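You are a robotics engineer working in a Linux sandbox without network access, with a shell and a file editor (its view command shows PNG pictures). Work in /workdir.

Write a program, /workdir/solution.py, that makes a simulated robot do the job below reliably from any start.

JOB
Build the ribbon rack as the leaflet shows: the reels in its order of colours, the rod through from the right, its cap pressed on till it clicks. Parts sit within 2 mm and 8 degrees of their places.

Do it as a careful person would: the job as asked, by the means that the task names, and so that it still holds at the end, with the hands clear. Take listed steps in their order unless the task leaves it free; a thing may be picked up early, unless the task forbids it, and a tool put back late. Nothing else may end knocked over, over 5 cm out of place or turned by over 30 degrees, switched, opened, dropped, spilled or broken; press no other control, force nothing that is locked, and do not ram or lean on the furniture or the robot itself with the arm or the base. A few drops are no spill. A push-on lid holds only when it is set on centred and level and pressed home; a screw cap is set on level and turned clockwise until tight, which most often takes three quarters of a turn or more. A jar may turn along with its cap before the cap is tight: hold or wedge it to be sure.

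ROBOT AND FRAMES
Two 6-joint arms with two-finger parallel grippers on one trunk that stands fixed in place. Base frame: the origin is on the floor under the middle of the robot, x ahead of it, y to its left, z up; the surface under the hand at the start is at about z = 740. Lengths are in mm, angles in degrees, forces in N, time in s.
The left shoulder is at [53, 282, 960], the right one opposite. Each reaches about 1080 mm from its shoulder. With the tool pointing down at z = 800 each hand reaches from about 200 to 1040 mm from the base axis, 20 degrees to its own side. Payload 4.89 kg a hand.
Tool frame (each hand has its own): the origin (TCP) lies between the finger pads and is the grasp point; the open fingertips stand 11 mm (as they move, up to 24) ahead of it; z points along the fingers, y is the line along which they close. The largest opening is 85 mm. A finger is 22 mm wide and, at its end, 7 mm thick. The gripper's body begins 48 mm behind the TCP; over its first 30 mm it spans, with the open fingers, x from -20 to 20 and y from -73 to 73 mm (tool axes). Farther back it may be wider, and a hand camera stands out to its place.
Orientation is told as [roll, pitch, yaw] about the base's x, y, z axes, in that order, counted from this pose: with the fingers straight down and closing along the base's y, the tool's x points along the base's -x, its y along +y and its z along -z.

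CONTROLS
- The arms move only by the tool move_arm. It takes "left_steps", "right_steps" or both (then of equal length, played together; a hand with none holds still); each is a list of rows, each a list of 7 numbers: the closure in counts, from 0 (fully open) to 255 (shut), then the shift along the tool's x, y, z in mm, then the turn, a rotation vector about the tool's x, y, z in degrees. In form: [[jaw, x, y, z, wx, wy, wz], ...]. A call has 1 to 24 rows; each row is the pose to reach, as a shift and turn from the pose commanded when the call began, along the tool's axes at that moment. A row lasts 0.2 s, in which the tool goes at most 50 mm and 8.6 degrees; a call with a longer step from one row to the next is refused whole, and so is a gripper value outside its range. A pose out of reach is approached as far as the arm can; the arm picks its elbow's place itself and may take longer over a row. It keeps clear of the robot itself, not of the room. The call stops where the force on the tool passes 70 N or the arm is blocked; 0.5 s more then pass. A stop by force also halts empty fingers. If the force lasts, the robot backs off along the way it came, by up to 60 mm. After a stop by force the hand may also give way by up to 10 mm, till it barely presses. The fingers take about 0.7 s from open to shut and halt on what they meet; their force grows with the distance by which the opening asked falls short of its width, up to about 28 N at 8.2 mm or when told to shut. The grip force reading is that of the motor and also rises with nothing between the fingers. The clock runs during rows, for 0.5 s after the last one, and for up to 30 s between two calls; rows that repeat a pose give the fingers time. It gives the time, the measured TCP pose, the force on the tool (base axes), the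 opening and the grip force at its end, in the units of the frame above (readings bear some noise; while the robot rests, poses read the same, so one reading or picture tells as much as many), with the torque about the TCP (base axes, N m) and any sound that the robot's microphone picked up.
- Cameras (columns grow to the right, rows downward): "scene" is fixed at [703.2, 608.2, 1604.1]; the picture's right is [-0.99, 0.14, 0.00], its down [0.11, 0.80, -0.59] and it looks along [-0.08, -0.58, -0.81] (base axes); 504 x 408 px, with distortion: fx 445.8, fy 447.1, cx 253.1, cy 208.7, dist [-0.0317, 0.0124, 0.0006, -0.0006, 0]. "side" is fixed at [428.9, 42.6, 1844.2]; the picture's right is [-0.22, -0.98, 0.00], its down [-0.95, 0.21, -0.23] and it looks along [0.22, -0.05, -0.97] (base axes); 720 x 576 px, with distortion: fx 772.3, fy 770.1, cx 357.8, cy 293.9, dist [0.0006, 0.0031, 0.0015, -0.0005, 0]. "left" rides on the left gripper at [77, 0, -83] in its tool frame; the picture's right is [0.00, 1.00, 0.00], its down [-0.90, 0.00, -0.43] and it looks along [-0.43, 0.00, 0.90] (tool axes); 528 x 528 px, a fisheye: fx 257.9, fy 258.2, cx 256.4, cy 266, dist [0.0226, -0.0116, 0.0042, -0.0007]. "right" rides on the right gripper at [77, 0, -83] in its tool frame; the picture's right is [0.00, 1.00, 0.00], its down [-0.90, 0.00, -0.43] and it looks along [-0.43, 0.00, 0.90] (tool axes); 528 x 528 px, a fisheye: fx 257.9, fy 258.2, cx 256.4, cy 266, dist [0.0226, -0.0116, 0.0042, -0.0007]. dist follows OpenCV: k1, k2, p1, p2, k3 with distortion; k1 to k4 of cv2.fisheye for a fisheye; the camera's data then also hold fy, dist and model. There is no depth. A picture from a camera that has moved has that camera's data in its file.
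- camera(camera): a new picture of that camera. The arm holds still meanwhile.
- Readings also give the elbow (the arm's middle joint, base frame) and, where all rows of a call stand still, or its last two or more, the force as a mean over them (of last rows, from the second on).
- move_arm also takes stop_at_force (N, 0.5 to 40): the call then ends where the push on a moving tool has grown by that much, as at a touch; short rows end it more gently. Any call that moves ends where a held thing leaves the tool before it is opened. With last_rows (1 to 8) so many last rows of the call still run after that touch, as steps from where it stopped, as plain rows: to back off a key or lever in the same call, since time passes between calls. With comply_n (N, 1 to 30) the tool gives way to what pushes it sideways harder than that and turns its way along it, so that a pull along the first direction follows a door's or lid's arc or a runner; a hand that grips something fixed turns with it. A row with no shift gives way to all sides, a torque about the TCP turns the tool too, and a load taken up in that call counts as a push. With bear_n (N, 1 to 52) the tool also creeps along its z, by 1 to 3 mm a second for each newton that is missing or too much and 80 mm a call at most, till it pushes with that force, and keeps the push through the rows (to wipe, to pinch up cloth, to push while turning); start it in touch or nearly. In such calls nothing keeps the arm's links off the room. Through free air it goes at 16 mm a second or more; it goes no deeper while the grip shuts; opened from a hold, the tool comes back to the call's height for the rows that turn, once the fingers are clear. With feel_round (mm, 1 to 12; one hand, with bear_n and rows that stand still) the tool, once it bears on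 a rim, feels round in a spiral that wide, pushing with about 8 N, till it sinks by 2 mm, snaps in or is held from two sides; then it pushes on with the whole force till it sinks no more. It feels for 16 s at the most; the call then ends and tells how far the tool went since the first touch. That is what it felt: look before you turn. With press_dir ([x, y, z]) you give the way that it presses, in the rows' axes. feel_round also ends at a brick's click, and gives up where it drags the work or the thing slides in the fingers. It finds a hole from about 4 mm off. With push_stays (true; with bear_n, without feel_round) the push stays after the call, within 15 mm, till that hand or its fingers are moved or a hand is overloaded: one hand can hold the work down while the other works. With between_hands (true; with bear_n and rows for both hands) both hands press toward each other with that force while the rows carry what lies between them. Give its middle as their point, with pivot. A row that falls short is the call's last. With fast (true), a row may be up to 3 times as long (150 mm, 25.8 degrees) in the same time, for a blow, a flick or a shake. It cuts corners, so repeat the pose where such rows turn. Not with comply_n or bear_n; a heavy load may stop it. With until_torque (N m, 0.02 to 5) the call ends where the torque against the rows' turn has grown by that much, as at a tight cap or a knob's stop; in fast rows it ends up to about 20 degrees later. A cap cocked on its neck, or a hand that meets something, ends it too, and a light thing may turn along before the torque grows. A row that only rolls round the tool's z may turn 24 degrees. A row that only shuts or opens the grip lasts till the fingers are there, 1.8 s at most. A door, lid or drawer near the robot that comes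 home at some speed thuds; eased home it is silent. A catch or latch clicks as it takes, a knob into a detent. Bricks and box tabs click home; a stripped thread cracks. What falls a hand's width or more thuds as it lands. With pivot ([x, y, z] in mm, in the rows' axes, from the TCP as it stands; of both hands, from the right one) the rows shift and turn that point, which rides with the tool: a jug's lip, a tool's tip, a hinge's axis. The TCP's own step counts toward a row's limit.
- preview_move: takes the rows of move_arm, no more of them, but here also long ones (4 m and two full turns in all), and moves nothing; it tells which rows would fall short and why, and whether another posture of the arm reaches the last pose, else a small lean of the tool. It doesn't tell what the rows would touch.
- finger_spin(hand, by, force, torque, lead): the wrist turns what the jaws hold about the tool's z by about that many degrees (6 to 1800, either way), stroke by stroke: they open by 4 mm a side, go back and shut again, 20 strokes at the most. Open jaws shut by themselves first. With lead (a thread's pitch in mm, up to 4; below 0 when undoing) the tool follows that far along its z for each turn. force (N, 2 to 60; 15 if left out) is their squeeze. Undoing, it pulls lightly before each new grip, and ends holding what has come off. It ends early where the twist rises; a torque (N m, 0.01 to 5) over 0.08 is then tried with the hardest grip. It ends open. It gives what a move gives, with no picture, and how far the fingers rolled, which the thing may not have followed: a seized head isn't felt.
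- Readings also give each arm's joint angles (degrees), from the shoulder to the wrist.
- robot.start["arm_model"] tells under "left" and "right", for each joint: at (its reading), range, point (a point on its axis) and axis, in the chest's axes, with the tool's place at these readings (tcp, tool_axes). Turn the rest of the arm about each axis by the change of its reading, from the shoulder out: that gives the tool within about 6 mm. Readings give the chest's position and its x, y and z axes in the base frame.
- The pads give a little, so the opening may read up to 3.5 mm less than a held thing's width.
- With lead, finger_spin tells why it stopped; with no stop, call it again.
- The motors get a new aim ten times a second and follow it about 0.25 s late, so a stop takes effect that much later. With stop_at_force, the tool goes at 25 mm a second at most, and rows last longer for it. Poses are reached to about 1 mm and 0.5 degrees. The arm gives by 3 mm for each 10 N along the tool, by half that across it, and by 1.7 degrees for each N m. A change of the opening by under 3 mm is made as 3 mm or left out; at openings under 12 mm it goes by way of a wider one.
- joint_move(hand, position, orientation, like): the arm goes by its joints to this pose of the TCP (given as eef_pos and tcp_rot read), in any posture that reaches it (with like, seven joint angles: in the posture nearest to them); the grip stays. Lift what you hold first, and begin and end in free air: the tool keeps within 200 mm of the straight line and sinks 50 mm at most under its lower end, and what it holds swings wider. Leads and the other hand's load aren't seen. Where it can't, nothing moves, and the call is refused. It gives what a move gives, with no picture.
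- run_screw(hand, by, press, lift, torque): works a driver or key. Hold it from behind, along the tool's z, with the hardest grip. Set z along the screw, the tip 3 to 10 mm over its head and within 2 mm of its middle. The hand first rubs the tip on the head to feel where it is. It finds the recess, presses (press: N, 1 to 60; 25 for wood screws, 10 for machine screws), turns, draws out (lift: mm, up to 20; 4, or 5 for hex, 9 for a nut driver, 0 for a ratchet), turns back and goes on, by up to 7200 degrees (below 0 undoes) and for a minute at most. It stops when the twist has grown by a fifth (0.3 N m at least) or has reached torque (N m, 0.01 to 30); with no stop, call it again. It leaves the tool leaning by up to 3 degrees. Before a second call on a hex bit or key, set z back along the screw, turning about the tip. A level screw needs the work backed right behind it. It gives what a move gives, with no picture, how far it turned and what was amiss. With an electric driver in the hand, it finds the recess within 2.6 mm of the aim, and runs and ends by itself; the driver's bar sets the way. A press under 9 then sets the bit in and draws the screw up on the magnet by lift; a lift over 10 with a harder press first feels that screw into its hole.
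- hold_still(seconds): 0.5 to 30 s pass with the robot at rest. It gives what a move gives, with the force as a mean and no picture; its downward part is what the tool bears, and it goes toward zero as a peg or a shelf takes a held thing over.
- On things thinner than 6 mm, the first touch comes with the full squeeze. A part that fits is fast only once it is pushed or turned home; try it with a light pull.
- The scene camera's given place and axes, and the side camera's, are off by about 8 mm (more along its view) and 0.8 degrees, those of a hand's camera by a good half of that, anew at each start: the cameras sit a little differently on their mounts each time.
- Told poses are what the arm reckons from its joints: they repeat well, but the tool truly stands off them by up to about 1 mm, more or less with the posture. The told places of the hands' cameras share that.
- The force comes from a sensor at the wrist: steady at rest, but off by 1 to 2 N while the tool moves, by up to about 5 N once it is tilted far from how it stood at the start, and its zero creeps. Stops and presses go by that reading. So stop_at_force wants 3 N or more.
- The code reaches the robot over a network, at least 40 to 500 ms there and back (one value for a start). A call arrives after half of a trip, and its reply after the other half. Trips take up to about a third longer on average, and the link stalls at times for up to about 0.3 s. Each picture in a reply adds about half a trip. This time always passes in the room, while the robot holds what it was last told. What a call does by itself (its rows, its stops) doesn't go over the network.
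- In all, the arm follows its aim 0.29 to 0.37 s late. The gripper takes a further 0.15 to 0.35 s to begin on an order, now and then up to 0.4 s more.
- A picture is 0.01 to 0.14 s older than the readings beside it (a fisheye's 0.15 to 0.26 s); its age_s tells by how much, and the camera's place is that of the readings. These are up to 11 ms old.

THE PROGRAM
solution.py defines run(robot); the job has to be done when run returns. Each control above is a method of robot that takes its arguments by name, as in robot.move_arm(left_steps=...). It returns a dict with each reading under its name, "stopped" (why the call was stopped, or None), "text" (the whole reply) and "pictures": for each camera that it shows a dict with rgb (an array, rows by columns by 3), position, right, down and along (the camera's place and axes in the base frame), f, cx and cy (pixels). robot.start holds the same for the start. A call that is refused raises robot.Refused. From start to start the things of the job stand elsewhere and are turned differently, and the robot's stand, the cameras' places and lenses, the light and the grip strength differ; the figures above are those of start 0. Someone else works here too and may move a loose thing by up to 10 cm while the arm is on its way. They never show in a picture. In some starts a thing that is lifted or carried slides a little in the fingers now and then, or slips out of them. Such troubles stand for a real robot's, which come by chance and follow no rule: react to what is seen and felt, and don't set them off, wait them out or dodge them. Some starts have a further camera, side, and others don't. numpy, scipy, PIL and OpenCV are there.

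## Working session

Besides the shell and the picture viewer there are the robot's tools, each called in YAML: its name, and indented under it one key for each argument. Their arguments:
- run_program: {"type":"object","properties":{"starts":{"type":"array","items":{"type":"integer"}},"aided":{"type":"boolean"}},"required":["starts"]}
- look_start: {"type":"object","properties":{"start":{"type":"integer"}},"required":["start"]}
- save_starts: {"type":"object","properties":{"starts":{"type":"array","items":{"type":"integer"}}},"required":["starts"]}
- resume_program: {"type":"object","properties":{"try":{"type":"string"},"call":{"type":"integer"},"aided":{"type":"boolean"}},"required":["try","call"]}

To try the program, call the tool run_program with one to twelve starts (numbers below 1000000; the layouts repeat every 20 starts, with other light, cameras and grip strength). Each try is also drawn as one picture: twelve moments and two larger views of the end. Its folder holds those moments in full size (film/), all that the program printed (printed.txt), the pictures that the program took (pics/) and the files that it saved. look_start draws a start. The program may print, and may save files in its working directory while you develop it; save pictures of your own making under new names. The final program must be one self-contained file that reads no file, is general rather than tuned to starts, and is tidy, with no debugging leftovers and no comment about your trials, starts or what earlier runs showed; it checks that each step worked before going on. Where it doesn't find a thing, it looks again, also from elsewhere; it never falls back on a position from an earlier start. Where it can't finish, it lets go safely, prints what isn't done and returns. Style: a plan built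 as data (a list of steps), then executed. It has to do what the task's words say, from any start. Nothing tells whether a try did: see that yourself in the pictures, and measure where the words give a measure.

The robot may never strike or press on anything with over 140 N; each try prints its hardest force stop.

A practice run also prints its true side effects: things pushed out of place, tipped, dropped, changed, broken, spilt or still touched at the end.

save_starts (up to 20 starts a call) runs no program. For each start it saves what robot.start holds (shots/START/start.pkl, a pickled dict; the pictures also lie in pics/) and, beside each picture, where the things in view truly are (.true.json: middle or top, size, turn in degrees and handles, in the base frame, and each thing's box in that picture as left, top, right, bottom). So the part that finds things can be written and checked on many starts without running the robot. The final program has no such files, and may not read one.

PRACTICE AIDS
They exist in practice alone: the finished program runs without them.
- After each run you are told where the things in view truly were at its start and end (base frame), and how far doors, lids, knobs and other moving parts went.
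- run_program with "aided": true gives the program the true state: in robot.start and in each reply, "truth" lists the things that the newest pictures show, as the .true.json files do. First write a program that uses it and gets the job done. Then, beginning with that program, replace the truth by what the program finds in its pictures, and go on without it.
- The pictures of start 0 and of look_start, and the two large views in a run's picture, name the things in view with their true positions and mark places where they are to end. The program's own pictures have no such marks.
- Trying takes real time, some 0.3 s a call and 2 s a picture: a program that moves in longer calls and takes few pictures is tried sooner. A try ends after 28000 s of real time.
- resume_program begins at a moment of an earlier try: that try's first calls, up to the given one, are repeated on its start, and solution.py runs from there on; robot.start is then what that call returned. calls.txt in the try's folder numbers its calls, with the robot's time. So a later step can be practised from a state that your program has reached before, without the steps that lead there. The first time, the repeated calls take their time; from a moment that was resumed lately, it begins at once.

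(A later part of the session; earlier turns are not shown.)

run_program:
  starts: [120,121,122,123,124,125,126,127,128]
  aided: true

```text
start 120: the program ran to its end; ended at 1273 s after 328 calls; force stops 0; side effects: none; picture: runs/025_start120/film.png
truly, at the start (base frame, mm): rack base middle [714.0, -28.0, 758.0], turned -94.0 degrees; end cheek middle [757.0, 316.0, 784.0], turned -77.0 degrees; divider middle [658.0, 340.0, 778.0], turned -77.0 degrees; divider middle [669.0, 295.0, 778.0], turned -77.0 degrees; divider middle [690.0, 206.0, 778.0], turned -77.0 degrees; divider middle [746.0, 361.0, 778.0], turned -77.0 degrees; divider middle [767.0, 271.0, 778.0], turned -77.0 degrees; divider middle [778.0, 226.0, 778.0], turned -77.0 degrees; end cheek middle [680.0, 250.0, 784.0], turned -77.0 degrees; ribbon reel middle [622.0, -296.0, 751.0], turned 94.0 degrees; ribbon reel middle [822.0, -187.0, 751.0], turned 90.0 degrees; ribbon reel middle [708.0, -308.0, 751.0], turned 156.0 degrees; ribbon reel middle [722.0, -221.0, 751.0], turned -170.0 degrees; ribbon reel middle [883.0, -482.0, 751.0], turned -123.0 degrees; ribbon reel middle [916.0, -274.0, 751.0], turned 147.0 degrees; ribbon reel middle [683.0, -431.0, 751.0], turned 67.0 degrees
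truly, at the end (base frame, mm): rack base middle [732.0, 17.0, 758.0], turned -90.0 degrees; end cheek middle [745.0, -96.0, 787.0], turned 90.0 degrees; divider middle [658.0, 340.0, 778.0], turned -77.0 degrees; divider middle [669.0, 295.0, 778.0], turned -77.0 degrees; divider middle [745.0, 96.0, 781.0], turned -90.0 degrees; divider middle [746.0, 361.0, 778.0], turned -77.0 degrees; divider middle [767.0, 271.0, 778.0], turned -77.0 degrees; divider middle [730.0, 71.0, 793.0], turned -80.0 degrees; end cheek middle [745.0, 130.0, 787.0], turned -90.0 degrees; ribbon reel middle [622.0, -296.0, 751.0], turned 94.0 degrees; ribbon reel middle [822.0, -187.0, 751.0], turned 90.0 degrees; ribbon reel middle [708.0, -308.0, 751.0], turned 156.0 degrees; ribbon reel middle [722.0, -221.0, 751.0], turned -170.0 degrees; ribbon reel middle [883.0, -482.0, 751.0], turned -123.0 degrees; ribbon reel middle [916.0, -274.0, 751.0], turned 147.0 degrees; ribbon reel middle [683.0, -431.0, 751.0], turned 67.0 degrees
right cheek: the right cheek has left the left hand
right cheek: the right cheek is not where it was
right cheek: the right cheek is not where it was
divider 2: the divider 2 has left the left hand
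divider 2: the divider 2 could not be gripped
divider 2: the divider 2 could not be gripped
divider 2: the divider 2 is not where it was
divider 2: the divider 2 is nowhere to be seen
divider 2: the divider 2 is not where it was
divider 2: the divider 2 could not be gripped
divider 2: the divider 2 could not be gripped
not done: divider 2, divider 3, divider 4, divider 5, divider 6, the check before the reels, red reel, orange reel, yellow reel, green reel, blue reel, purple reel, pink reel, the check before the rod, rod, cap, ruler, centring rod and reels

start 121: the program ran to its end; ended at 1545 s after 587 calls; force stops 0; side effects: rr pink on the floor; picture: runs/025_start121/film.png
truly, at the start (base frame, mm): rack base middle [676.0, -6.0, 758.0], turned -99.0 degrees; end cheek middle [647.0, 350.0, 784.0], turned -92.0 degrees; divider middle [558.0, 398.0, 778.0], turned -92.0 degrees; divider middle [557.0, 352.0, 778.0], turned -92.0 degrees; divider middle [554.0, 260.0, 778.0], turned -92.0 degrees; divider middle [648.0, 396.0, 778.0], turned -92.0 degrees; divider middle [646.0, 304.0, 778.0], turned -92.0 degrees; divider middle [644.0, 258.0, 778.0], turned -92.0 degrees; end cheek middle [556.0, 306.0, 784.0], turned -92.0 degrees; ribbon reel middle [664.0, -303.0, 751.0], turned -134.0 degrees; ribbon reel middle [781.0, -223.0, 751.0], turned -122.0 degrees; ribbon reel middle [499.0, -470.0, 751.0], turned 59.0 degrees; ribbon reel middle [644.0, -216.0, 751.0], turned 76.0 degrees; ribbon reel middle [629.0, -400.0, 751.0], turned 97.0 degrees; ribbon reel middle [851.0, -358.0, 751.0], turned 46.0 degrees; ribbon reel middle [442.0, -148.0, 751.0], turned 107.0 degrees
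truly, at the end (base frame, mm): rack base middle [676.0, -6.0, 758.0], turned -99.0 degrees; end cheek middle [672.0, -119.0, 787.0], turned 81.0 degrees; divider middle [677.0, -87.0, 781.0], turned -99.0 degrees; divider middle [691.0, 7.0, 781.0], turned -99.0 degrees; divider middle [697.0, 39.0, 781.0], turned -99.0 degrees; divider middle [687.0, -24.0, 781.0], turned -99.0 degrees; divider middle [681.0, -55.0, 781.0], turned -99.0 degrees; divider middle [702.0, 70.0, 781.0], turned -99.0 degrees; end cheek middle [707.0, 103.0, 787.0], turned -99.0 degrees; ribbon reel middle [704.0, 87.0, 790.0], turned 171.0 degrees; ribbon reel middle [699.0, 55.0, 790.0], turned 171.0 degrees; ribbon reel middle [694.0, 23.0, 790.0], turned 171.0 degrees; ribbon reel middle [689.0, -8.0, 790.0], turned -9.0 degrees; ribbon reel middle [684.0, -39.0, 790.0], turned 171.0 degrees; ribbon reel middle [679.0, -70.0, 790.0], turned -9.0 degrees; ribbon reel middle [-17.0, -503.0, 11.0], turned 54.0 degrees
right cheek: the right cheek has left the left hand
divider 3: the divider 3 has left the left hand
divider 5: the divider 5 has left the left hand
the check before the reels: the divider 3 does not sit in its place
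the check before the reels: the divider 4 does not sit in its place
purple reel: the purple reel has left the right hand
pink reel: the pink reel has left the right hand
pink reel: the pink reel is nowhere to be seen
pink reel: the pink reel is nowhere to be seen
pink reel: the pink reel is nowhere to be seen
pink reel: the pink reel is nowhere to be seen
pink reel: the pink reel is nowhere to be seen
pink reel: the pink reel is nowhere to be seen
pink reel: the pink reel is nowhere to be seen
not done: pink reel, the check before the rod, rod, cap, ruler, centring rod and reels

start 122: the program ran to its end; ended at 1822 s after 661 calls; force stops 0; side effects: none; picture: runs/025_start122/film.png
truly, at the start (base frame, mm): rack base middle [662.0, 3.0, 758.0], turned -90.0 degrees; end cheek middle [739.0, 291.0, 784.0], turned -82.0 degrees; divider middle [644.0, 324.0, 778.0], turned -82.0 degrees; divider middle [650.0, 278.0, 778.0], turned -82.0 degrees; divider middle [663.0, 187.0, 778.0], turned -82.0 degrees; divider middle [733.0, 336.0, 778.0], turned -82.0 degrees; divider middle [746.0, 245.0, 778.0], turned -82.0 degrees; divider middle [752.0, 200.0, 778.0], turned -82.0 degrees; end cheek middle [657.0, 233.0, 784.0], turned -82.0 degrees; ribbon reel middle [546.0, -250.0, 751.0], turned 83.0 degrees; ribbon reel middle [729.0, -200.0, 751.0], turned 136.0 degrees; ribbon reel middle [672.0, -322.0, 751.0], turned -163.0 degrees; ribbon reel middle [503.0, -71.0, 751.0], turned -63.0 degrees; ribbon reel middle [709.0, -460.0, 751.0], turned -12.0 degrees; ribbon reel middle [848.0, -269.0, 751.0], turned -36.0 degrees; ribbon reel middle [509.0, -348.0, 751.0], turned 171.0 degrees
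truly, at the end (base frame, mm): rack base middle [662.0, 4.0, 758.0], turned -90.0 degrees; end cheek middle [675.0, -110.0, 787.0], turned -90.0 degrees; divider middle [675.0, -44.0, 781.0], turned -90.0 degrees; divider middle [675.0, -12.0, 781.0], turned -90.0 degrees; divider middle [675.0, 83.0, 781.0], turned -90.0 degrees; divider middle [675.0, -76.0, 781.0], turned -90.0 degrees; divider middle [675.0, 20.0, 781.0], turned -90.0 degrees; divider middle [675.0, 51.0, 781.0], turned -90.0 degrees; end cheek middle [675.0, 116.0, 787.0], turned -90.0 degrees; ribbon reel middle [675.0, 98.0, 789.0], turned 0.0 degrees; ribbon reel middle [675.0, 67.0, 790.0], turned 0.0 degrees; ribbon reel middle [675.0, 35.0, 789.0], turned 180.0 degrees; ribbon reel middle [675.0, 4.0, 789.0], turned 180.0 degrees; ribbon reel middle [675.0, -28.0, 789.0], turned 0.0 degrees; ribbon reel middle [675.0, -60.0, 790.0], turned 0.0 degrees; ribbon reel middle [675.0, -91.0, 789.0], turned 180.0 degrees
right cheek: the right cheek has left the left hand
right cheek: the right cheek has left the left hand
divider 1: the divider 1 has left the left hand
divider 1: the divider 1 is not where it was
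divider 1: the divider 1 is not where it was
divider 1: the divider 1 has left the left hand
red reel: the red reel has left the right hand
blue reel: the blue reel has left the right hand
rod: the rod has left the right hand
cap: the cap does not show in the fingers
cap: the cap has left the left hand
ruler: the ruler has left the left hand
the rack is built

start 123: the program ran to its end; ended at 1561 s after 593 calls; force stops 0; side effects: rr pink on the floor; picture: runs/025_start123/film.png
truly, at the start (base frame, mm): rack base middle [603.0, -2.0, 758.0], turned 171.0 degrees; end cheek middle [737.0, 374.0, 784.0], turned -67.0 degrees; divider middle [636.0, 381.0, 778.0], turned -67.0 degrees; divider middle [654.0, 339.0, 778.0], turned -67.0 degrees; divider middle [690.0, 254.0, 778.0], turned -67.0 degrees; divider middle [719.0, 417.0, 778.0], turned -67.0 degrees; divider middle [755.0, 332.0, 778.0], turned -67.0 degrees; divider middle [773.0, 290.0, 778.0], turned -67.0 degrees; end cheek middle [672.0, 297.0, 784.0], turned -67.0 degrees; ribbon reel middle [651.0, -305.0, 751.0], turned 172.0 degrees; ribbon reel middle [707.0, -148.0, 751.0], turned -35.0 degrees; ribbon reel middle [587.0, -394.0, 751.0], turned 107.0 degrees; ribbon reel middle [540.0, -192.0, 751.0], turned 31.0 degrees; ribbon reel middle [740.0, -453.0, 751.0], turned -114.0 degrees; ribbon reel middle [780.0, -310.0, 751.0], turned -139.0 degrees; ribbon reel middle [410.0, -352.0, 751.0], turned 78.0 degrees
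truly, at the end (base frame, mm): 
left cheek: the left cheek has left the left hand
divider 4: the divider 4 has left the left hand
divider 5: the divider 5 has left the left hand
divider 5: the divider 5 has left the left hand
yellow reel: the yellow reel has left the right hand
yellow reel: the yellow reel is not where it was
yellow reel: the yellow reel is not where it was
pink reel: the pink reel has left the right hand
pink reel: the pink reel is nowhere to be seen
pink reel: the pink reel is nowhere to be seen
pink reel: the pink reel is nowhere to be seen
pink reel: the pink reel is nowhere to be seen
pink reel: the pink reel is nowhere to be seen
pink reel: the pink reel is nowhere to be seen
pink reel: the pink reel is nowhere to be seen
not done: pink reel, the check before the rod, rod, cap, ruler, centring rod and reels

start 124: the program ran to its end; ended at 2066 s after 790 calls; force stops 0; side effects: none; picture: runs/025_start124/film.png
truly, at the start (base frame, mm): rack base middle [718.0, -90.0, 758.0], turned -86.0 degrees; end cheek middle [776.0, 187.0, 784.0], turned -85.0 degrees; divider middle [682.0, 225.0, 778.0], turned -85.0 degrees; divider middle [686.0, 179.0, 778.0], turned -85.0 degrees; divider middle [693.0, 88.0, 778.0], turned -85.0 degrees; divider middle [772.0, 233.0, 778.0], turned -85.0 degrees; divider middle [779.0, 141.0, 778.0], turned -85.0 degrees; divider middle [783.0, 95.0, 778.0], turned -85.0 degrees; end cheek middle [690.0, 133.0, 784.0], turned -85.0 degrees; ribbon reel middle [696.0, -414.0, 751.0], turned -122.0 degrees; ribbon reel middle [790.0, -292.0, 751.0], turned -176.0 degrees; ribbon reel middle [547.0, -501.0, 751.0], turned 49.0 degrees; ribbon reel middle [602.0, -161.0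, 751.0], turned 84.0 degrees; ribbon reel middle [742.0, -540.0, 751.0], turned -16.0 degrees; ribbon reel middle [880.0, -397.0, 751.0], turned 35.0 degrees; ribbon reel middle [600.0, -358.0, 751.0], turned 142.0 degrees
truly, at the end (base frame, mm): rack base middle [717.0, -89.0, 758.0], turned -85.0 degrees; end cheek middle [739.0, -201.0, 787.0], turned -85.0 degrees; divider middle [734.0, -136.0, 781.0], turned -85.0 degrees; divider middle [731.0, -104.0, 781.0], turned -85.0 degrees; divider middle [723.0, -9.0, 781.0], turned -86.0 degrees; divider middle [736.0, -167.0, 781.0], turned -85.0 degrees; divider middle [728.0, -72.0, 781.0], turned 95.0 degrees; divider middle [726.0, -41.0, 781.0], turned -85.0 degrees; end cheek middle [720.0, 24.0, 787.0], turned -85.0 degrees; ribbon reel middle [722.0, 5.0, 790.0], turned -175.0 degrees; ribbon reel middle [725.0, -26.0, 789.0], turned 5.0 degrees; ribbon reel middle [727.0, -57.0, 790.0], turned 5.0 degrees; ribbon reel middle [730.0, -87.0, 790.0], turned -175.0 degrees; ribbon reel middle [733.0, -120.0, 789.0], turned 5.0 degrees; ribbon reel middle [735.0, -151.0, 790.0], turned -175.0 degrees; ribbon reel middle [738.0, -181.0, 790.0], turned -175.0 degrees
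right cheek: the right cheek has left the left hand
divider 2: the divider 2 has left the left hand
divider 2: the divider 2 has left the left hand
divider 3: the divider 3 has left the left hand
divider 3: the divider 3 does not show in the fingers
divider 3: the divider 3 is not where it was
divider 3: the divider 3 could not be gripped
divider 3: the divider 3 could not be gripped
divider 3: the divider 3 is not where it was
orange reel: the orange reel has left the right hand
green reel: the green reel has left the right hand
rod: the rod has left the right hand
rod: the rod does not show in the fingers
cap: the cap has left the left hand
cap: no hand can get at the cap
cap: the cap is not where it was
cap: the cap does not show in the fingers
cap: the cap could not be gripped
cap: the cap does not show in the fingers
cap: the cap does not show in the fingers
cap: the cap does not show in the fingers
not done: cap, ruler, centring rod and reels

start 125: the program ran to its end; ended at 1553 s after 627 calls; force stops 0; side effects: none; picture: runs/025_start125/film.png
truly, at the start (base frame, mm): rack base middle [729.0, 66.0, 758.0], turned -92.0 degrees; end cheek middle [864.0, 396.0, 784.0], turned -102.0 degrees; divider middle [785.0, 459.0, 778.0], turned -102.0 degrees; divider middle [776.0, 414.0, 778.0], turned -102.0 degrees; divider middle [757.0, 324.0, 778.0], turned -102.0 degrees; divider middle [873.0, 441.0, 778.0], turned -102.0 degrees; divider middle [854.0, 351.0, 778.0], turned -102.0 degrees; divider middle [845.0, 306.0, 778.0], turned -102.0 degrees; end cheek middle [766.0, 369.0, 784.0], turned -102.0 degrees; ribbon reel middle [743.0, -249.0, 751.0], turned -160.0 degrees; ribbon reel middle [848.0, -104.0, 751.0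], turned 87.0 degrees; ribbon reel middle [469.0, -272.0, 751.0], turned -63.0 degrees; ribbon reel middle [730.0, -126.0, 751.0], turned 89.0 degrees; ribbon reel middle [755.0, -374.0, 751.0], turned -116.0 degrees; ribbon reel middle [847.0, -239.0, 751.0], turned 17.0 degrees; ribbon reel middle [515.0, -185.0, 751.0], turned -9.0 degrees
truly, at the end (base frame, mm): rack base middle [728.0, 66.0, 758.0], turned -92.0 degrees; end cheek middle [738.0, -47.0, 787.0], turned -92.0 degrees; divider middle [740.0, -14.0, 781.0], turned -92.0 degrees; divider middle [741.0, 50.0, 781.0], turned -92.0 degrees; divider middle [743.0, 113.0, 781.0], turned -92.0 degrees; divider middle [740.0, 18.0, 781.0], turned -92.0 degrees; divider middle [742.0, 81.0, 781.0], turned -92.0 degrees; divider middle [743.0, 145.0, 781.0], turned -92.0 degrees; end cheek middle [744.0, 178.0, 787.0], turned -92.0 degrees; ribbon reel middle [744.0, 160.0, 789.0], turned 178.0 degrees; ribbon reel middle [743.0, 129.0, 790.0], turned -2.0 degrees; ribbon reel middle [742.0, 97.0, 789.0], turned -2.0 degrees; ribbon reel middle [741.0, 66.0, 789.0], turned -2.0 degrees; ribbon reel middle [741.0, 33.0, 789.0], turned 178.0 degrees; ribbon reel middle [740.0, 2.0, 790.0], turned -2.0 degrees; ribbon reel middle [739.0, -29.0, 790.0], turned -2.0 degrees
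right cheek: the right cheek has left the left hand
divider 4: the divider 4 has left the left hand
divider 4: the divider 4 is not where it was
divider 6: the divider 6 has left the left hand
yellow reel: the yellow reel has left the right hand
purple reel: the purple reel has left the right hand
rod: the rod has left the right hand
cap: the cap has left the left hand
ruler: the ruler has left the left hand
centring rod and reels: the yellow reel does not stay in its place
the rack is built

start 126: the program ran to its end; ended at 1334 s after 508 calls; force stops 0; side effects: none; picture: runs/025_start126/film.png
truly, at the start (base frame, mm): rack base middle [735.0, -16.0, 758.0], turned -90.0 degrees; end cheek middle [797.0, 306.0, 784.0], turned -106.0 degrees; divider middle [723.0, 375.0, 778.0], turned -106.0 degrees; divider middle [711.0, 330.0, 778.0], turned -106.0 degrees; divider middle [686.0, 242.0, 778.0], turned -106.0 degrees; divider middle [810.0, 351.0, 778.0], turned -106.0 degrees; divider middle [785.0, 262.0, 778.0], turned -106.0 degrees; divider middle [773.0, 218.0, 778.0], turned -106.0 degrees; end cheek middle [698.0, 286.0, 784.0], turned -106.0 degrees; ribbon reel middle [591.0, -202.0, 751.0], turned 115.0 degrees; ribbon reel middle [879.0, -250.0, 751.0], turned 88.0 degrees; ribbon reel middle [613.0, -461.0, 751.0], turned -17.0 degrees; ribbon reel middle [759.0, -237.0, 751.0], turned 106.0 degrees; ribbon reel middle [760.0, -464.0, 751.0], turned -105.0 degrees; ribbon reel middle [889.0, -382.0, 751.0], turned -156.0 degrees; ribbon reel middle [588.0, -314.0, 751.0], turned 72.0 degrees
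truly, at the end (base frame, mm): rack base middle [736.0, -16.0, 758.0], turned -90.0 degrees; end cheek middle [749.0, -130.0, 787.0], turned -90.0 degrees; divider middle [749.0, -96.0, 781.0], turned -90.0 degrees; divider middle [749.0, -32.0, 781.0], turned -90.0 degrees; divider middle [749.0, 31.0, 781.0], turned 90.0 degrees; divider middle [749.0, -64.0, 781.0], turned -90.0 degrees; divider middle [748.0, 0.0, 781.0], turned -90.0 degrees; divider middle [749.0, 63.0, 781.0], turned -90.0 degrees; end cheek middle [749.0, 97.0, 787.0], turned -90.0 degrees; ribbon reel middle [749.0, 79.0, 790.0], turned 0.0 degrees; ribbon reel middle [749.0, 48.0, 790.0], turned 0.0 degrees; ribbon reel middle [749.0, 14.0, 790.0], turned 0.0 degrees; ribbon reel middle [749.0, -15.0, 789.0], turned 0.0 degrees; ribbon reel middle [749.0, -47.0, 790.0], turned -178.0 degrees; ribbon reel middle [748.0, -79.0, 789.0], turned 180.0 degrees; ribbon reel middle [748.0, -110.0, 790.0], turned 180.0 degrees
divider 2: the divider 2 has left the left hand
divider 3: the divider 3 has left the left hand
red reel: the red reel has left the right hand
yellow reel: the yellow reel has left the right hand
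blue reel: the blue reel is not where it was
rod: the rod has left the right hand
cap: the cap has left the left hand
cap: the cap has left the left hand
cap: the cap has left the left hand
cap: the cap has left the left hand
cap: the cap has left the left hand
cap: the cap has left the left hand
cap: the cap is nowhere to be seen
cap: the cap is nowhere to be seen
not done: cap, ruler, centring rod and reels

start 127: the program ran to its end; ended at 2247 s after 629 calls; force stops 0; side effects: none; picture: runs/025_start127/film.png
truly, at the start (base frame, mm): rack base middle [717.0, -1.0, 758.0], turned -93.0 degrees; end cheek middle [686.0, 369.0, 784.0], turned -64.0 degrees; divider middle [585.0, 371.0, 778.0], turned -64.0 degrees; divider middle [606.0, 330.0, 778.0], turned -64.0 degrees; divider middle [646.0, 247.0, 778.0], turned -64.0 degrees; divider middle [666.0, 410.0, 778.0], turned -64.0 degrees; divider middle [707.0, 328.0, 778.0], turned -64.0 degrees; divider middle [727.0, 286.0, 778.0], turned -64.0 degrees; end cheek middle [626.0, 288.0, 784.0], turned -64.0 degrees; ribbon reel middle [726.0, -283.0, 751.0], turned 90.0 degrees; ribbon reel middle [822.0, -211.0, 751.0], turned 147.0 degrees; ribbon reel middle [514.0, -316.0, 751.0], turned 14.0 degrees; ribbon reel middle [715.0, -177.0, 751.0], turned 92.0 degrees; ribbon reel middle [676.0, -442.0, 751.0], turned -37.0 degrees; ribbon reel middle [894.0, -365.0, 751.0], turned -102.0 degrees; ribbon reel middle [605.0, -257.0, 751.0], turned -14.0 degrees
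truly, at the end (base frame, mm): rack base middle [716.0, -3.0, 758.0], turned -94.0 degrees; end cheek middle [722.0, -117.0, 787.0], turned -94.0 degrees; divider middle [726.0, -52.0, 781.0], turned 86.0 degrees; divider middle [728.0, -20.0, 781.0], turned -94.0 degrees; divider middle [734.0, 75.0, 781.0], turned -94.0 degrees; divider middle [725.0, -83.0, 781.0], turned -93.0 degrees; divider middle [731.0, 12.0, 781.0], turned -94.0 degrees; divider middle [732.0, 44.0, 781.0], turned -94.0 degrees; end cheek middle [736.0, 109.0, 787.0], turned -93.0 degrees; ribbon reel middle [735.0, 91.0, 790.0], turned 176.0 degrees; ribbon reel middle [733.0, 61.0, 790.0], turned -4.0 degrees; ribbon reel middle [731.0, 28.0, 790.0], turned -4.0 degrees; ribbon reel middle [729.0, -5.0, 789.0], turned -4.0 degrees; ribbon reel middle [728.0, -35.0, 789.0], turned -4.0 degrees; ribbon reel middle [726.0, -67.0, 789.0], turned -4.0 degrees; ribbon reel middle [724.0, -99.0, 790.0], turned -3.0 degrees
right cheek: the right cheek has left the left hand
divider 3: the divider 3 has left the left hand
divider 3: the divider 3 is not where it was
divider 5: the divider 5 has left the left hand
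divider 5: no grip brings the divider 5 to its seat
orange reel: the orange reel has left the right hand
blue reel: the blue reel has left the right hand
rod: the rod is not where it was
rod: the rod is nowhere to be seen
rod: the rod is nowhere to be seen
rod: the rod is nowhere to be seen
rod: the rod is nowhere to be seen
rod: the rod is nowhere to be seen
rod: the rod is nowhere to be seen
rod: the rod is nowhere to be seen
not done: rod, cap, ruler, centring rod and reels

start 128: the program ran to its end; ended at 1841 s after 686 calls; force stops 0; side effects: none; picture: runs/025_start128/film.png
truly, at the start (base frame, mm): rack base middle [738.0, 57.0, 758.0], turned 92.0 degrees; end cheek middle [690.0, 320.0, 784.0], turned -117.0 degrees; divider middle [630.0, 402.0, 778.0], turned -117.0 degrees; divider middle [610.0, 361.0, 778.0], turned -117.0 degrees; divider middle [568.0, 279.0, 778.0], turned -117.0 degrees; divider middle [711.0, 361.0, 778.0], turned -117.0 degrees; divider middle [669.0, 279.0, 778.0], turned -117.0 degrees; divider middle [648.0, 238.0, 778.0], turned -117.0 degrees; end cheek middle [589.0, 320.0, 784.0], turned -117.0 degrees; ribbon reel middle [743.0, -256.0, 751.0], turned 120.0 degrees; ribbon reel middle [831.0, -137.0, 751.0], turned 85.0 degrees; ribbon reel middle [535.0, -330.0, 751.0], turned 130.0 degrees; ribbon reel middle [692.0, -144.0, 751.0], turned 118.0 degrees; ribbon reel middle [669.0, -382.0, 751.0], turned -178.0 degrees; ribbon reel middle [840.0, -289.0, 751.0], turned 100.0 degrees; ribbon reel middle [652.0, -254.0, 751.0], turned 107.0 degrees
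truly, at the end (base frame, mm): rack base middle [730.0, 45.0, 758.0], turned -90.0 degrees; end cheek middle [743.0, -68.0, 787.0], turned 90.0 degrees; divider middle [743.0, -35.0, 781.0], turned -90.0 degrees; divider middle [743.0, 29.0, 781.0], turned -90.0 degrees; divider middle [743.0, 92.0, 781.0], turned -90.0 degrees; divider middle [743.0, -3.0, 781.0], turned -90.0 degrees; divider middle [743.0, 60.0, 781.0], turned -90.0 degrees; divider middle [743.0, 124.0, 781.0], turned -90.0 degrees; end cheek middle [743.0, 158.0, 787.0], turned -90.0 degrees; ribbon reel middle [743.0, 140.0, 790.0], turned 0.0 degrees; ribbon reel middle [743.0, 109.0, 789.0], turned 0.0 degrees; ribbon reel middle [743.0, 75.0, 789.0], turned -180.0 degrees; ribbon reel middle [743.0, 44.0, 789.0], turned 0.0 degrees; ribbon reel middle [743.0, 14.0, 790.0], turned -180.0 degrees; ribbon reel middle [743.0, -18.0, 790.0], turned 0.0 degrees; ribbon reel middle [743.0, -50.0, 789.0], turned -180.0 degrees
right cheek: the right cheek has left the left hand
divider 2: the divider 2 has left the left hand
divider 2: the divider 2 is not where it was
divider 2: the divider 2 could not be gripped
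divider 2: the divider 2 is not where it was
divider 6: the divider 6 has left the left hand
orange reel: the orange reel has left the right hand
purple reel: the purple reel has left the right hand
rod: the rod has left the right hand
cap: the cap has left the left hand
ruler: the ruler has left the right hand
the rack is built
```

```bash
cd /workdir && export OMP_NUM_THREADS=1 OPENBLAS_NUM_THREADS=1; for s in 121 123; do grep -B3 -A3 "pink reel has left" runs/025_start$s/log.txt | cut -c1-190; done; echo; grep -h -B1 "reel has left" runs/0{13,15,16,18,19,25}*/log.txt | grep "!" | sed -E 's/.*! (practice|stopped in row [0-9]+).*array\(\[([^]]*)\]\), array.*/\1 \2/' | awk '{printf "%s; ", $0}' | tr -s ' '; echo; echo natural drops; grep -h -A1 "held thing left" runs/0{13,15,16,18,19,25}*/log.txt | grep PRINT | sed -E 's/.*PRINT ([a-z ]*)[0-9]*:.*/\1/' | awk '{print $NF}' | sort | uniq -c; ls -d runs/0{13,15,16,18,19,25}* | wc -l
```

```text
[393 1061s]   held pink reel m1.53 q0.91 n53 moved[-0.1 -0.4  0. ] 0.2deg cpu0.2 err[-0.4 -1.4  0.1] w 53.9
[393 1061s]   sight base m1.22 q0.75 n264 moved[ 0.4 -0.6  0.1] 0.1deg cpu0.4 err[ 0.5 -0.2  0.1]
[394 1066s]   ! practice drop ['heard: thud'] ('right', array([ 671.7, -113.9,  868.7]), array([ 0.6,  0.1, -0.5]))
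[394 1066s] PRINT pink reel: the pink reel has left the right hand
[398 1075s]   in_rack pink reel 1 q0.24 n18 [-2.6  0.   0. ]
[398 1075s]   search pink reel 1 views rests 0.84[ 675. -100.  790.] -2.23[665. -96. 862.] -3.61[683. -64. 767.]
[400 1081s]   in_rack pink reel 2 q0.31 n47 [-3.   0.   0.1]
[397 1054s]   sight pink reel m1.82 q0.88 n58 moved[0.1 0.3 0.2] 0.0deg cpu0.2 err[-0.1 -0.3  0.9]
[398 1056s]   fingers right 0 -> 53.2
[400 1066s]   ! practice drop ['heard: thud, thud, thud'] ('right', array([577.6, -92.2, 868.6]), array([-0.7, -0.7,  1.4]))
[400 1066s] PRINT pink reel: the pink reel has left the right hand
[404 1075s]   in_rack pink reel 1 q0.32 n18 [ 2.5  0.  -0. ]
[404 1075s]   search pink reel 1 views rests 0.92[578. -84. 790.] -1.94[578. -50. 794.] -2.48[578. -81. 866.]
[406 1081s]   in_rack pink reel 2 q0.28 n36 [-2.9 -0.1 -0. ]

stopped in row 19 611.8, -111.8, 878.6; stopped in row 7 768.6, -231.7, 858.4; stopped in row 7 624.1, -236.7, 806.9; stopped in row 16 590.7, -191.6, 839.6; practice 774.6, 79.1, 867.6; practice 763.4, -277.5, 808.1; practice 707.3, -38.1, 867.9; practice 708.4, -46.5, 867.5; practice 761.9, -155.5, 865.1; practice 788.7, -453.7, 801.3; practice 702.4, -145.8, 849. ; practice 705.2, -316.6, 820.2; practice 701.2, -233.4, 883.1; practice 716.4, -460.7, 801.7; practice 701. , -36.6, 868.7; practice 728.4, -379. , 822.6; practice 681.3, -59.1, 868.9; practice 671.7, -113.9, 868.7; practice 586. , -140.4, 835.8; practice 674.4, -40.9, 867.9; practice 584.2, -177. , 838. ; practice 577.6, -92.2, 868.6; practice 762.8, -200.9, 877. ; practice 667.3, -128. , 854.2; practice 589.7, -110.3, 820.9; practice 739.2, -11.1, 872.9; practice 646.8, -103.9, 812.1; practice 748.2, 2.3, 868. ; practice 732.2, 46.4, 868.1; practice 702. , -259.2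, 822.4; practice 742.9, 95.1, 867.3; practice 783.3, -132.7, 849.4; 
natural drops
      6 cap
      3 cheek
      8 divider
      4 reel
      2 ruler
54
```

```bash
cd /workdir && export OMP_NUM_THREADS=1 OPENBLAS_NUM_THREADS=1; awk '/STEP cap/{f=1} f' runs/025_start126/log.txt | grep -v in_rack | cut -c1-165 | head -30; echo; awk '/STEP rod/{f=1} f' runs/025_start127/log.txt | grep -v in_rack| cut -c1-165 | head -14
```

```text
[375 942s] STEP cap cpu 176
[375 942s]   grip cap w22+18 left c6.6 t49/41 s0
[378 960s]   sight cap m1.51 q0.56 n33 moved[-1.9  0.4 -0.1] 0.0deg cpu0.1 
[380 964s]   sight cap m1.58 q0.82 n28 moved[-2.6 -0.4  0.4] 0.0deg cpu0.1 
[381 966s]   fingers left 0 -> 21.4
[383 975s]   ! practice drop [] ('left', array([745. , 144.1, 866.4]), array([ 0.6, -2.7,  0.2]))
[383 975s] PRINT cap: the cap has left the left hand
[387 983s]   search cap 1 views rests 1.73[688. 210. 751.] 0.84[748. 102. 790.] 0.77[737.  99. 854.]
[387 983s]   find cap True 
[387 983s] STEP cap cpu 183
[387 983s]   grip cap w22+18 left c3.0 t30/4 s0
[389 989s]   sight cap m1.78 q0.83 n44 moved[ 0.9 -0.7  0. ] 2.8deg cpu0.1 
[389 989s]   grip cap w22+18 left c3.5 t30/4 s0
[391 993s]   sight cap m1.56 q0.61 n30 moved[-2.  -0.1 -0. ] 2.5deg cpu0.1 
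[393 997s]   sight cap m1.21 q0.51 n24 moved[-1.7 -0.3 -0.1] 9.5deg cpu0.1 
[394 999s]   fingers left 0 -> 19.5
[395 1000s]   ! stopped in row 3 (left hand): the held thing left the tool; the commanded p [] ('left', array([686.8, 192.7, 815. ]), array([ 1.3, -1.2,  1.1]))
[395 1000s] PRINT cap: the cap has left the left hand
[399 1007s]   search cap 1 views rests 1.84[665. 211. 751.] 1.82[665. 211. 751.] 1.69[665. 211. 755.]
[399 1007s]   find cap True 
[399 1007s] STEP cap cpu 188
[399 1007s]   grip cap w22+18 left c2.5 t30/0 s0
[401 1013s]   sight cap m1.40 q0.59 n26 moved[-1.3 -0.2  0.1] 2.6deg cpu0.1 
[403 1017s]   sight cap m1.21 q0.56 n27 moved[-0.9 -0.1 -0.1] 6.0deg cpu0.1 
[404 1019s]   fingers left 0 -> 19.5
[405 1020s]   ! stopped in row 3 (left hand): the held thing left the tool; the commanded p [] ('left', array([683. , 198.1, 809.1]), array([ 1. , -0.8,  0.5]))
[405 1020s] PRINT cap: the cap has left the left hand
[409 1027s]   search cap 1 views rests 1.32[664. 215. 751.] 1.29[664. 214. 751.] 1.29[664. 215. 751.]
[411 1033s]   search cap 2 views rests 1.22[664. 215. 753.] 1.18[664. 215. 751.] 1.17[664. 215. 757.]
[411 1033s]   search cap 2 views free 1.20[664. 215. 752.] 0.99[748. 109. 790.] 0.06[685. 216. 746.]

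[434 1366s] STEP rod cpu 509
[434 1366s]   grip rod w8+18 right c2.0 t0/0 s88
[436 1375s]   sight rod m0.05 q0.33 n33 moved[-0.6  0.   0. ] 0.3deg cpu0.2 
[436 1375s] PRINT rod: the rod is not where it was
[440 1386s]   search rod 1 views rests 1.14[856. -51. 760.] 0.88[ 722. -126.  789.] 0.79[ 883. -132.  772.]
[442 1395s]   search rod 2 views rests 1.08[857. -49. 752.] 1.07[856. -50. 757.] 0.96[ 723. -121.  789.]
[442 1395s]   search rod 2 views free 1.06[856. -51. 760.] 0.96[ 723. -121.  789.] -2.23[857. -79. 832.]
[445 1418s]   search rod 3 views rests 1.06[857. -49. 752.] 0.86[ 723. -121.  789.] 0.51[913. -27. 751.]
[445 1418s]   search rod 3 views free 0.86[ 723. -121.  789.] -32.03[ 743. -103.  764.] -37.81[856. -54. 753.]
[463 1474s]   search rod 11 views rests 1.06[857. -49. 752.] 0.90[ 723. -121.  789.] 0.72[859. 127. 752.]
[463 1474s]   search rod 11 views free 0.90[ 723. -121.  789.] -37.81[856. -54. 753.] -49.33[859. 136. 754.]
[463 1474s]   find rod False 
[463 1474s] PRINT rod: the rod is nowhere to be seen
[467 1512s]   search rod 1 views rests 1.04[856. -51. 760.] 0.97[ 722. -120.  789.] 0.28[933. -73. 760.]
```

```bash
cd /workdir && ls && wc -l src/*.py && ls runs | tail -20
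```

```text
__pycache__
build.py
cfg.json
cr.py
dev.py
e1.py
ed.py
ends.py
fit2.py
fit3.py
fit_base.py
geo.py
lib0.py
mont.py
mx.py
o1
o2
off.py
ov.py
pics
prog.py
rp.py
runs
shots
sm.py
solution.py
sq.py
src
src_018
src_019
start0
t1.py
t2.py
t3.py
t_all.py
t_base.py
t_bias.py
t_case.py
t_col.py
t_grip.py
t_ik.py
t_land.py
t_land1.py
t_mem.py
t_neg.py
t_plan.py
t_rod.py
t_z.py
tail_dev.py
tail_probe.py
tail_survey.py
tr.py
v
xb.npy
xb2.npy
    29 src/00_head.py
   209 src/10_geometry.py
   275 src/20_parts.py
   447 src/30_vision.py
   161 src/40_arm.py
   261 src/50_bench.py
   128 src/60_grips.py
   239 src/70_handling.py
   332 src/80_steps.py
    78 src/90_plan.py
  2159 total
019_start114
019_start115
019_start116
019_start117
019_start118
019_start119
020_start118
021_start116
022_start116
023_start114
024_start117
025_start120
025_start121
025_start122
025_start123
025_start124
025_start125
025_start126
025_start127
025_start128
```

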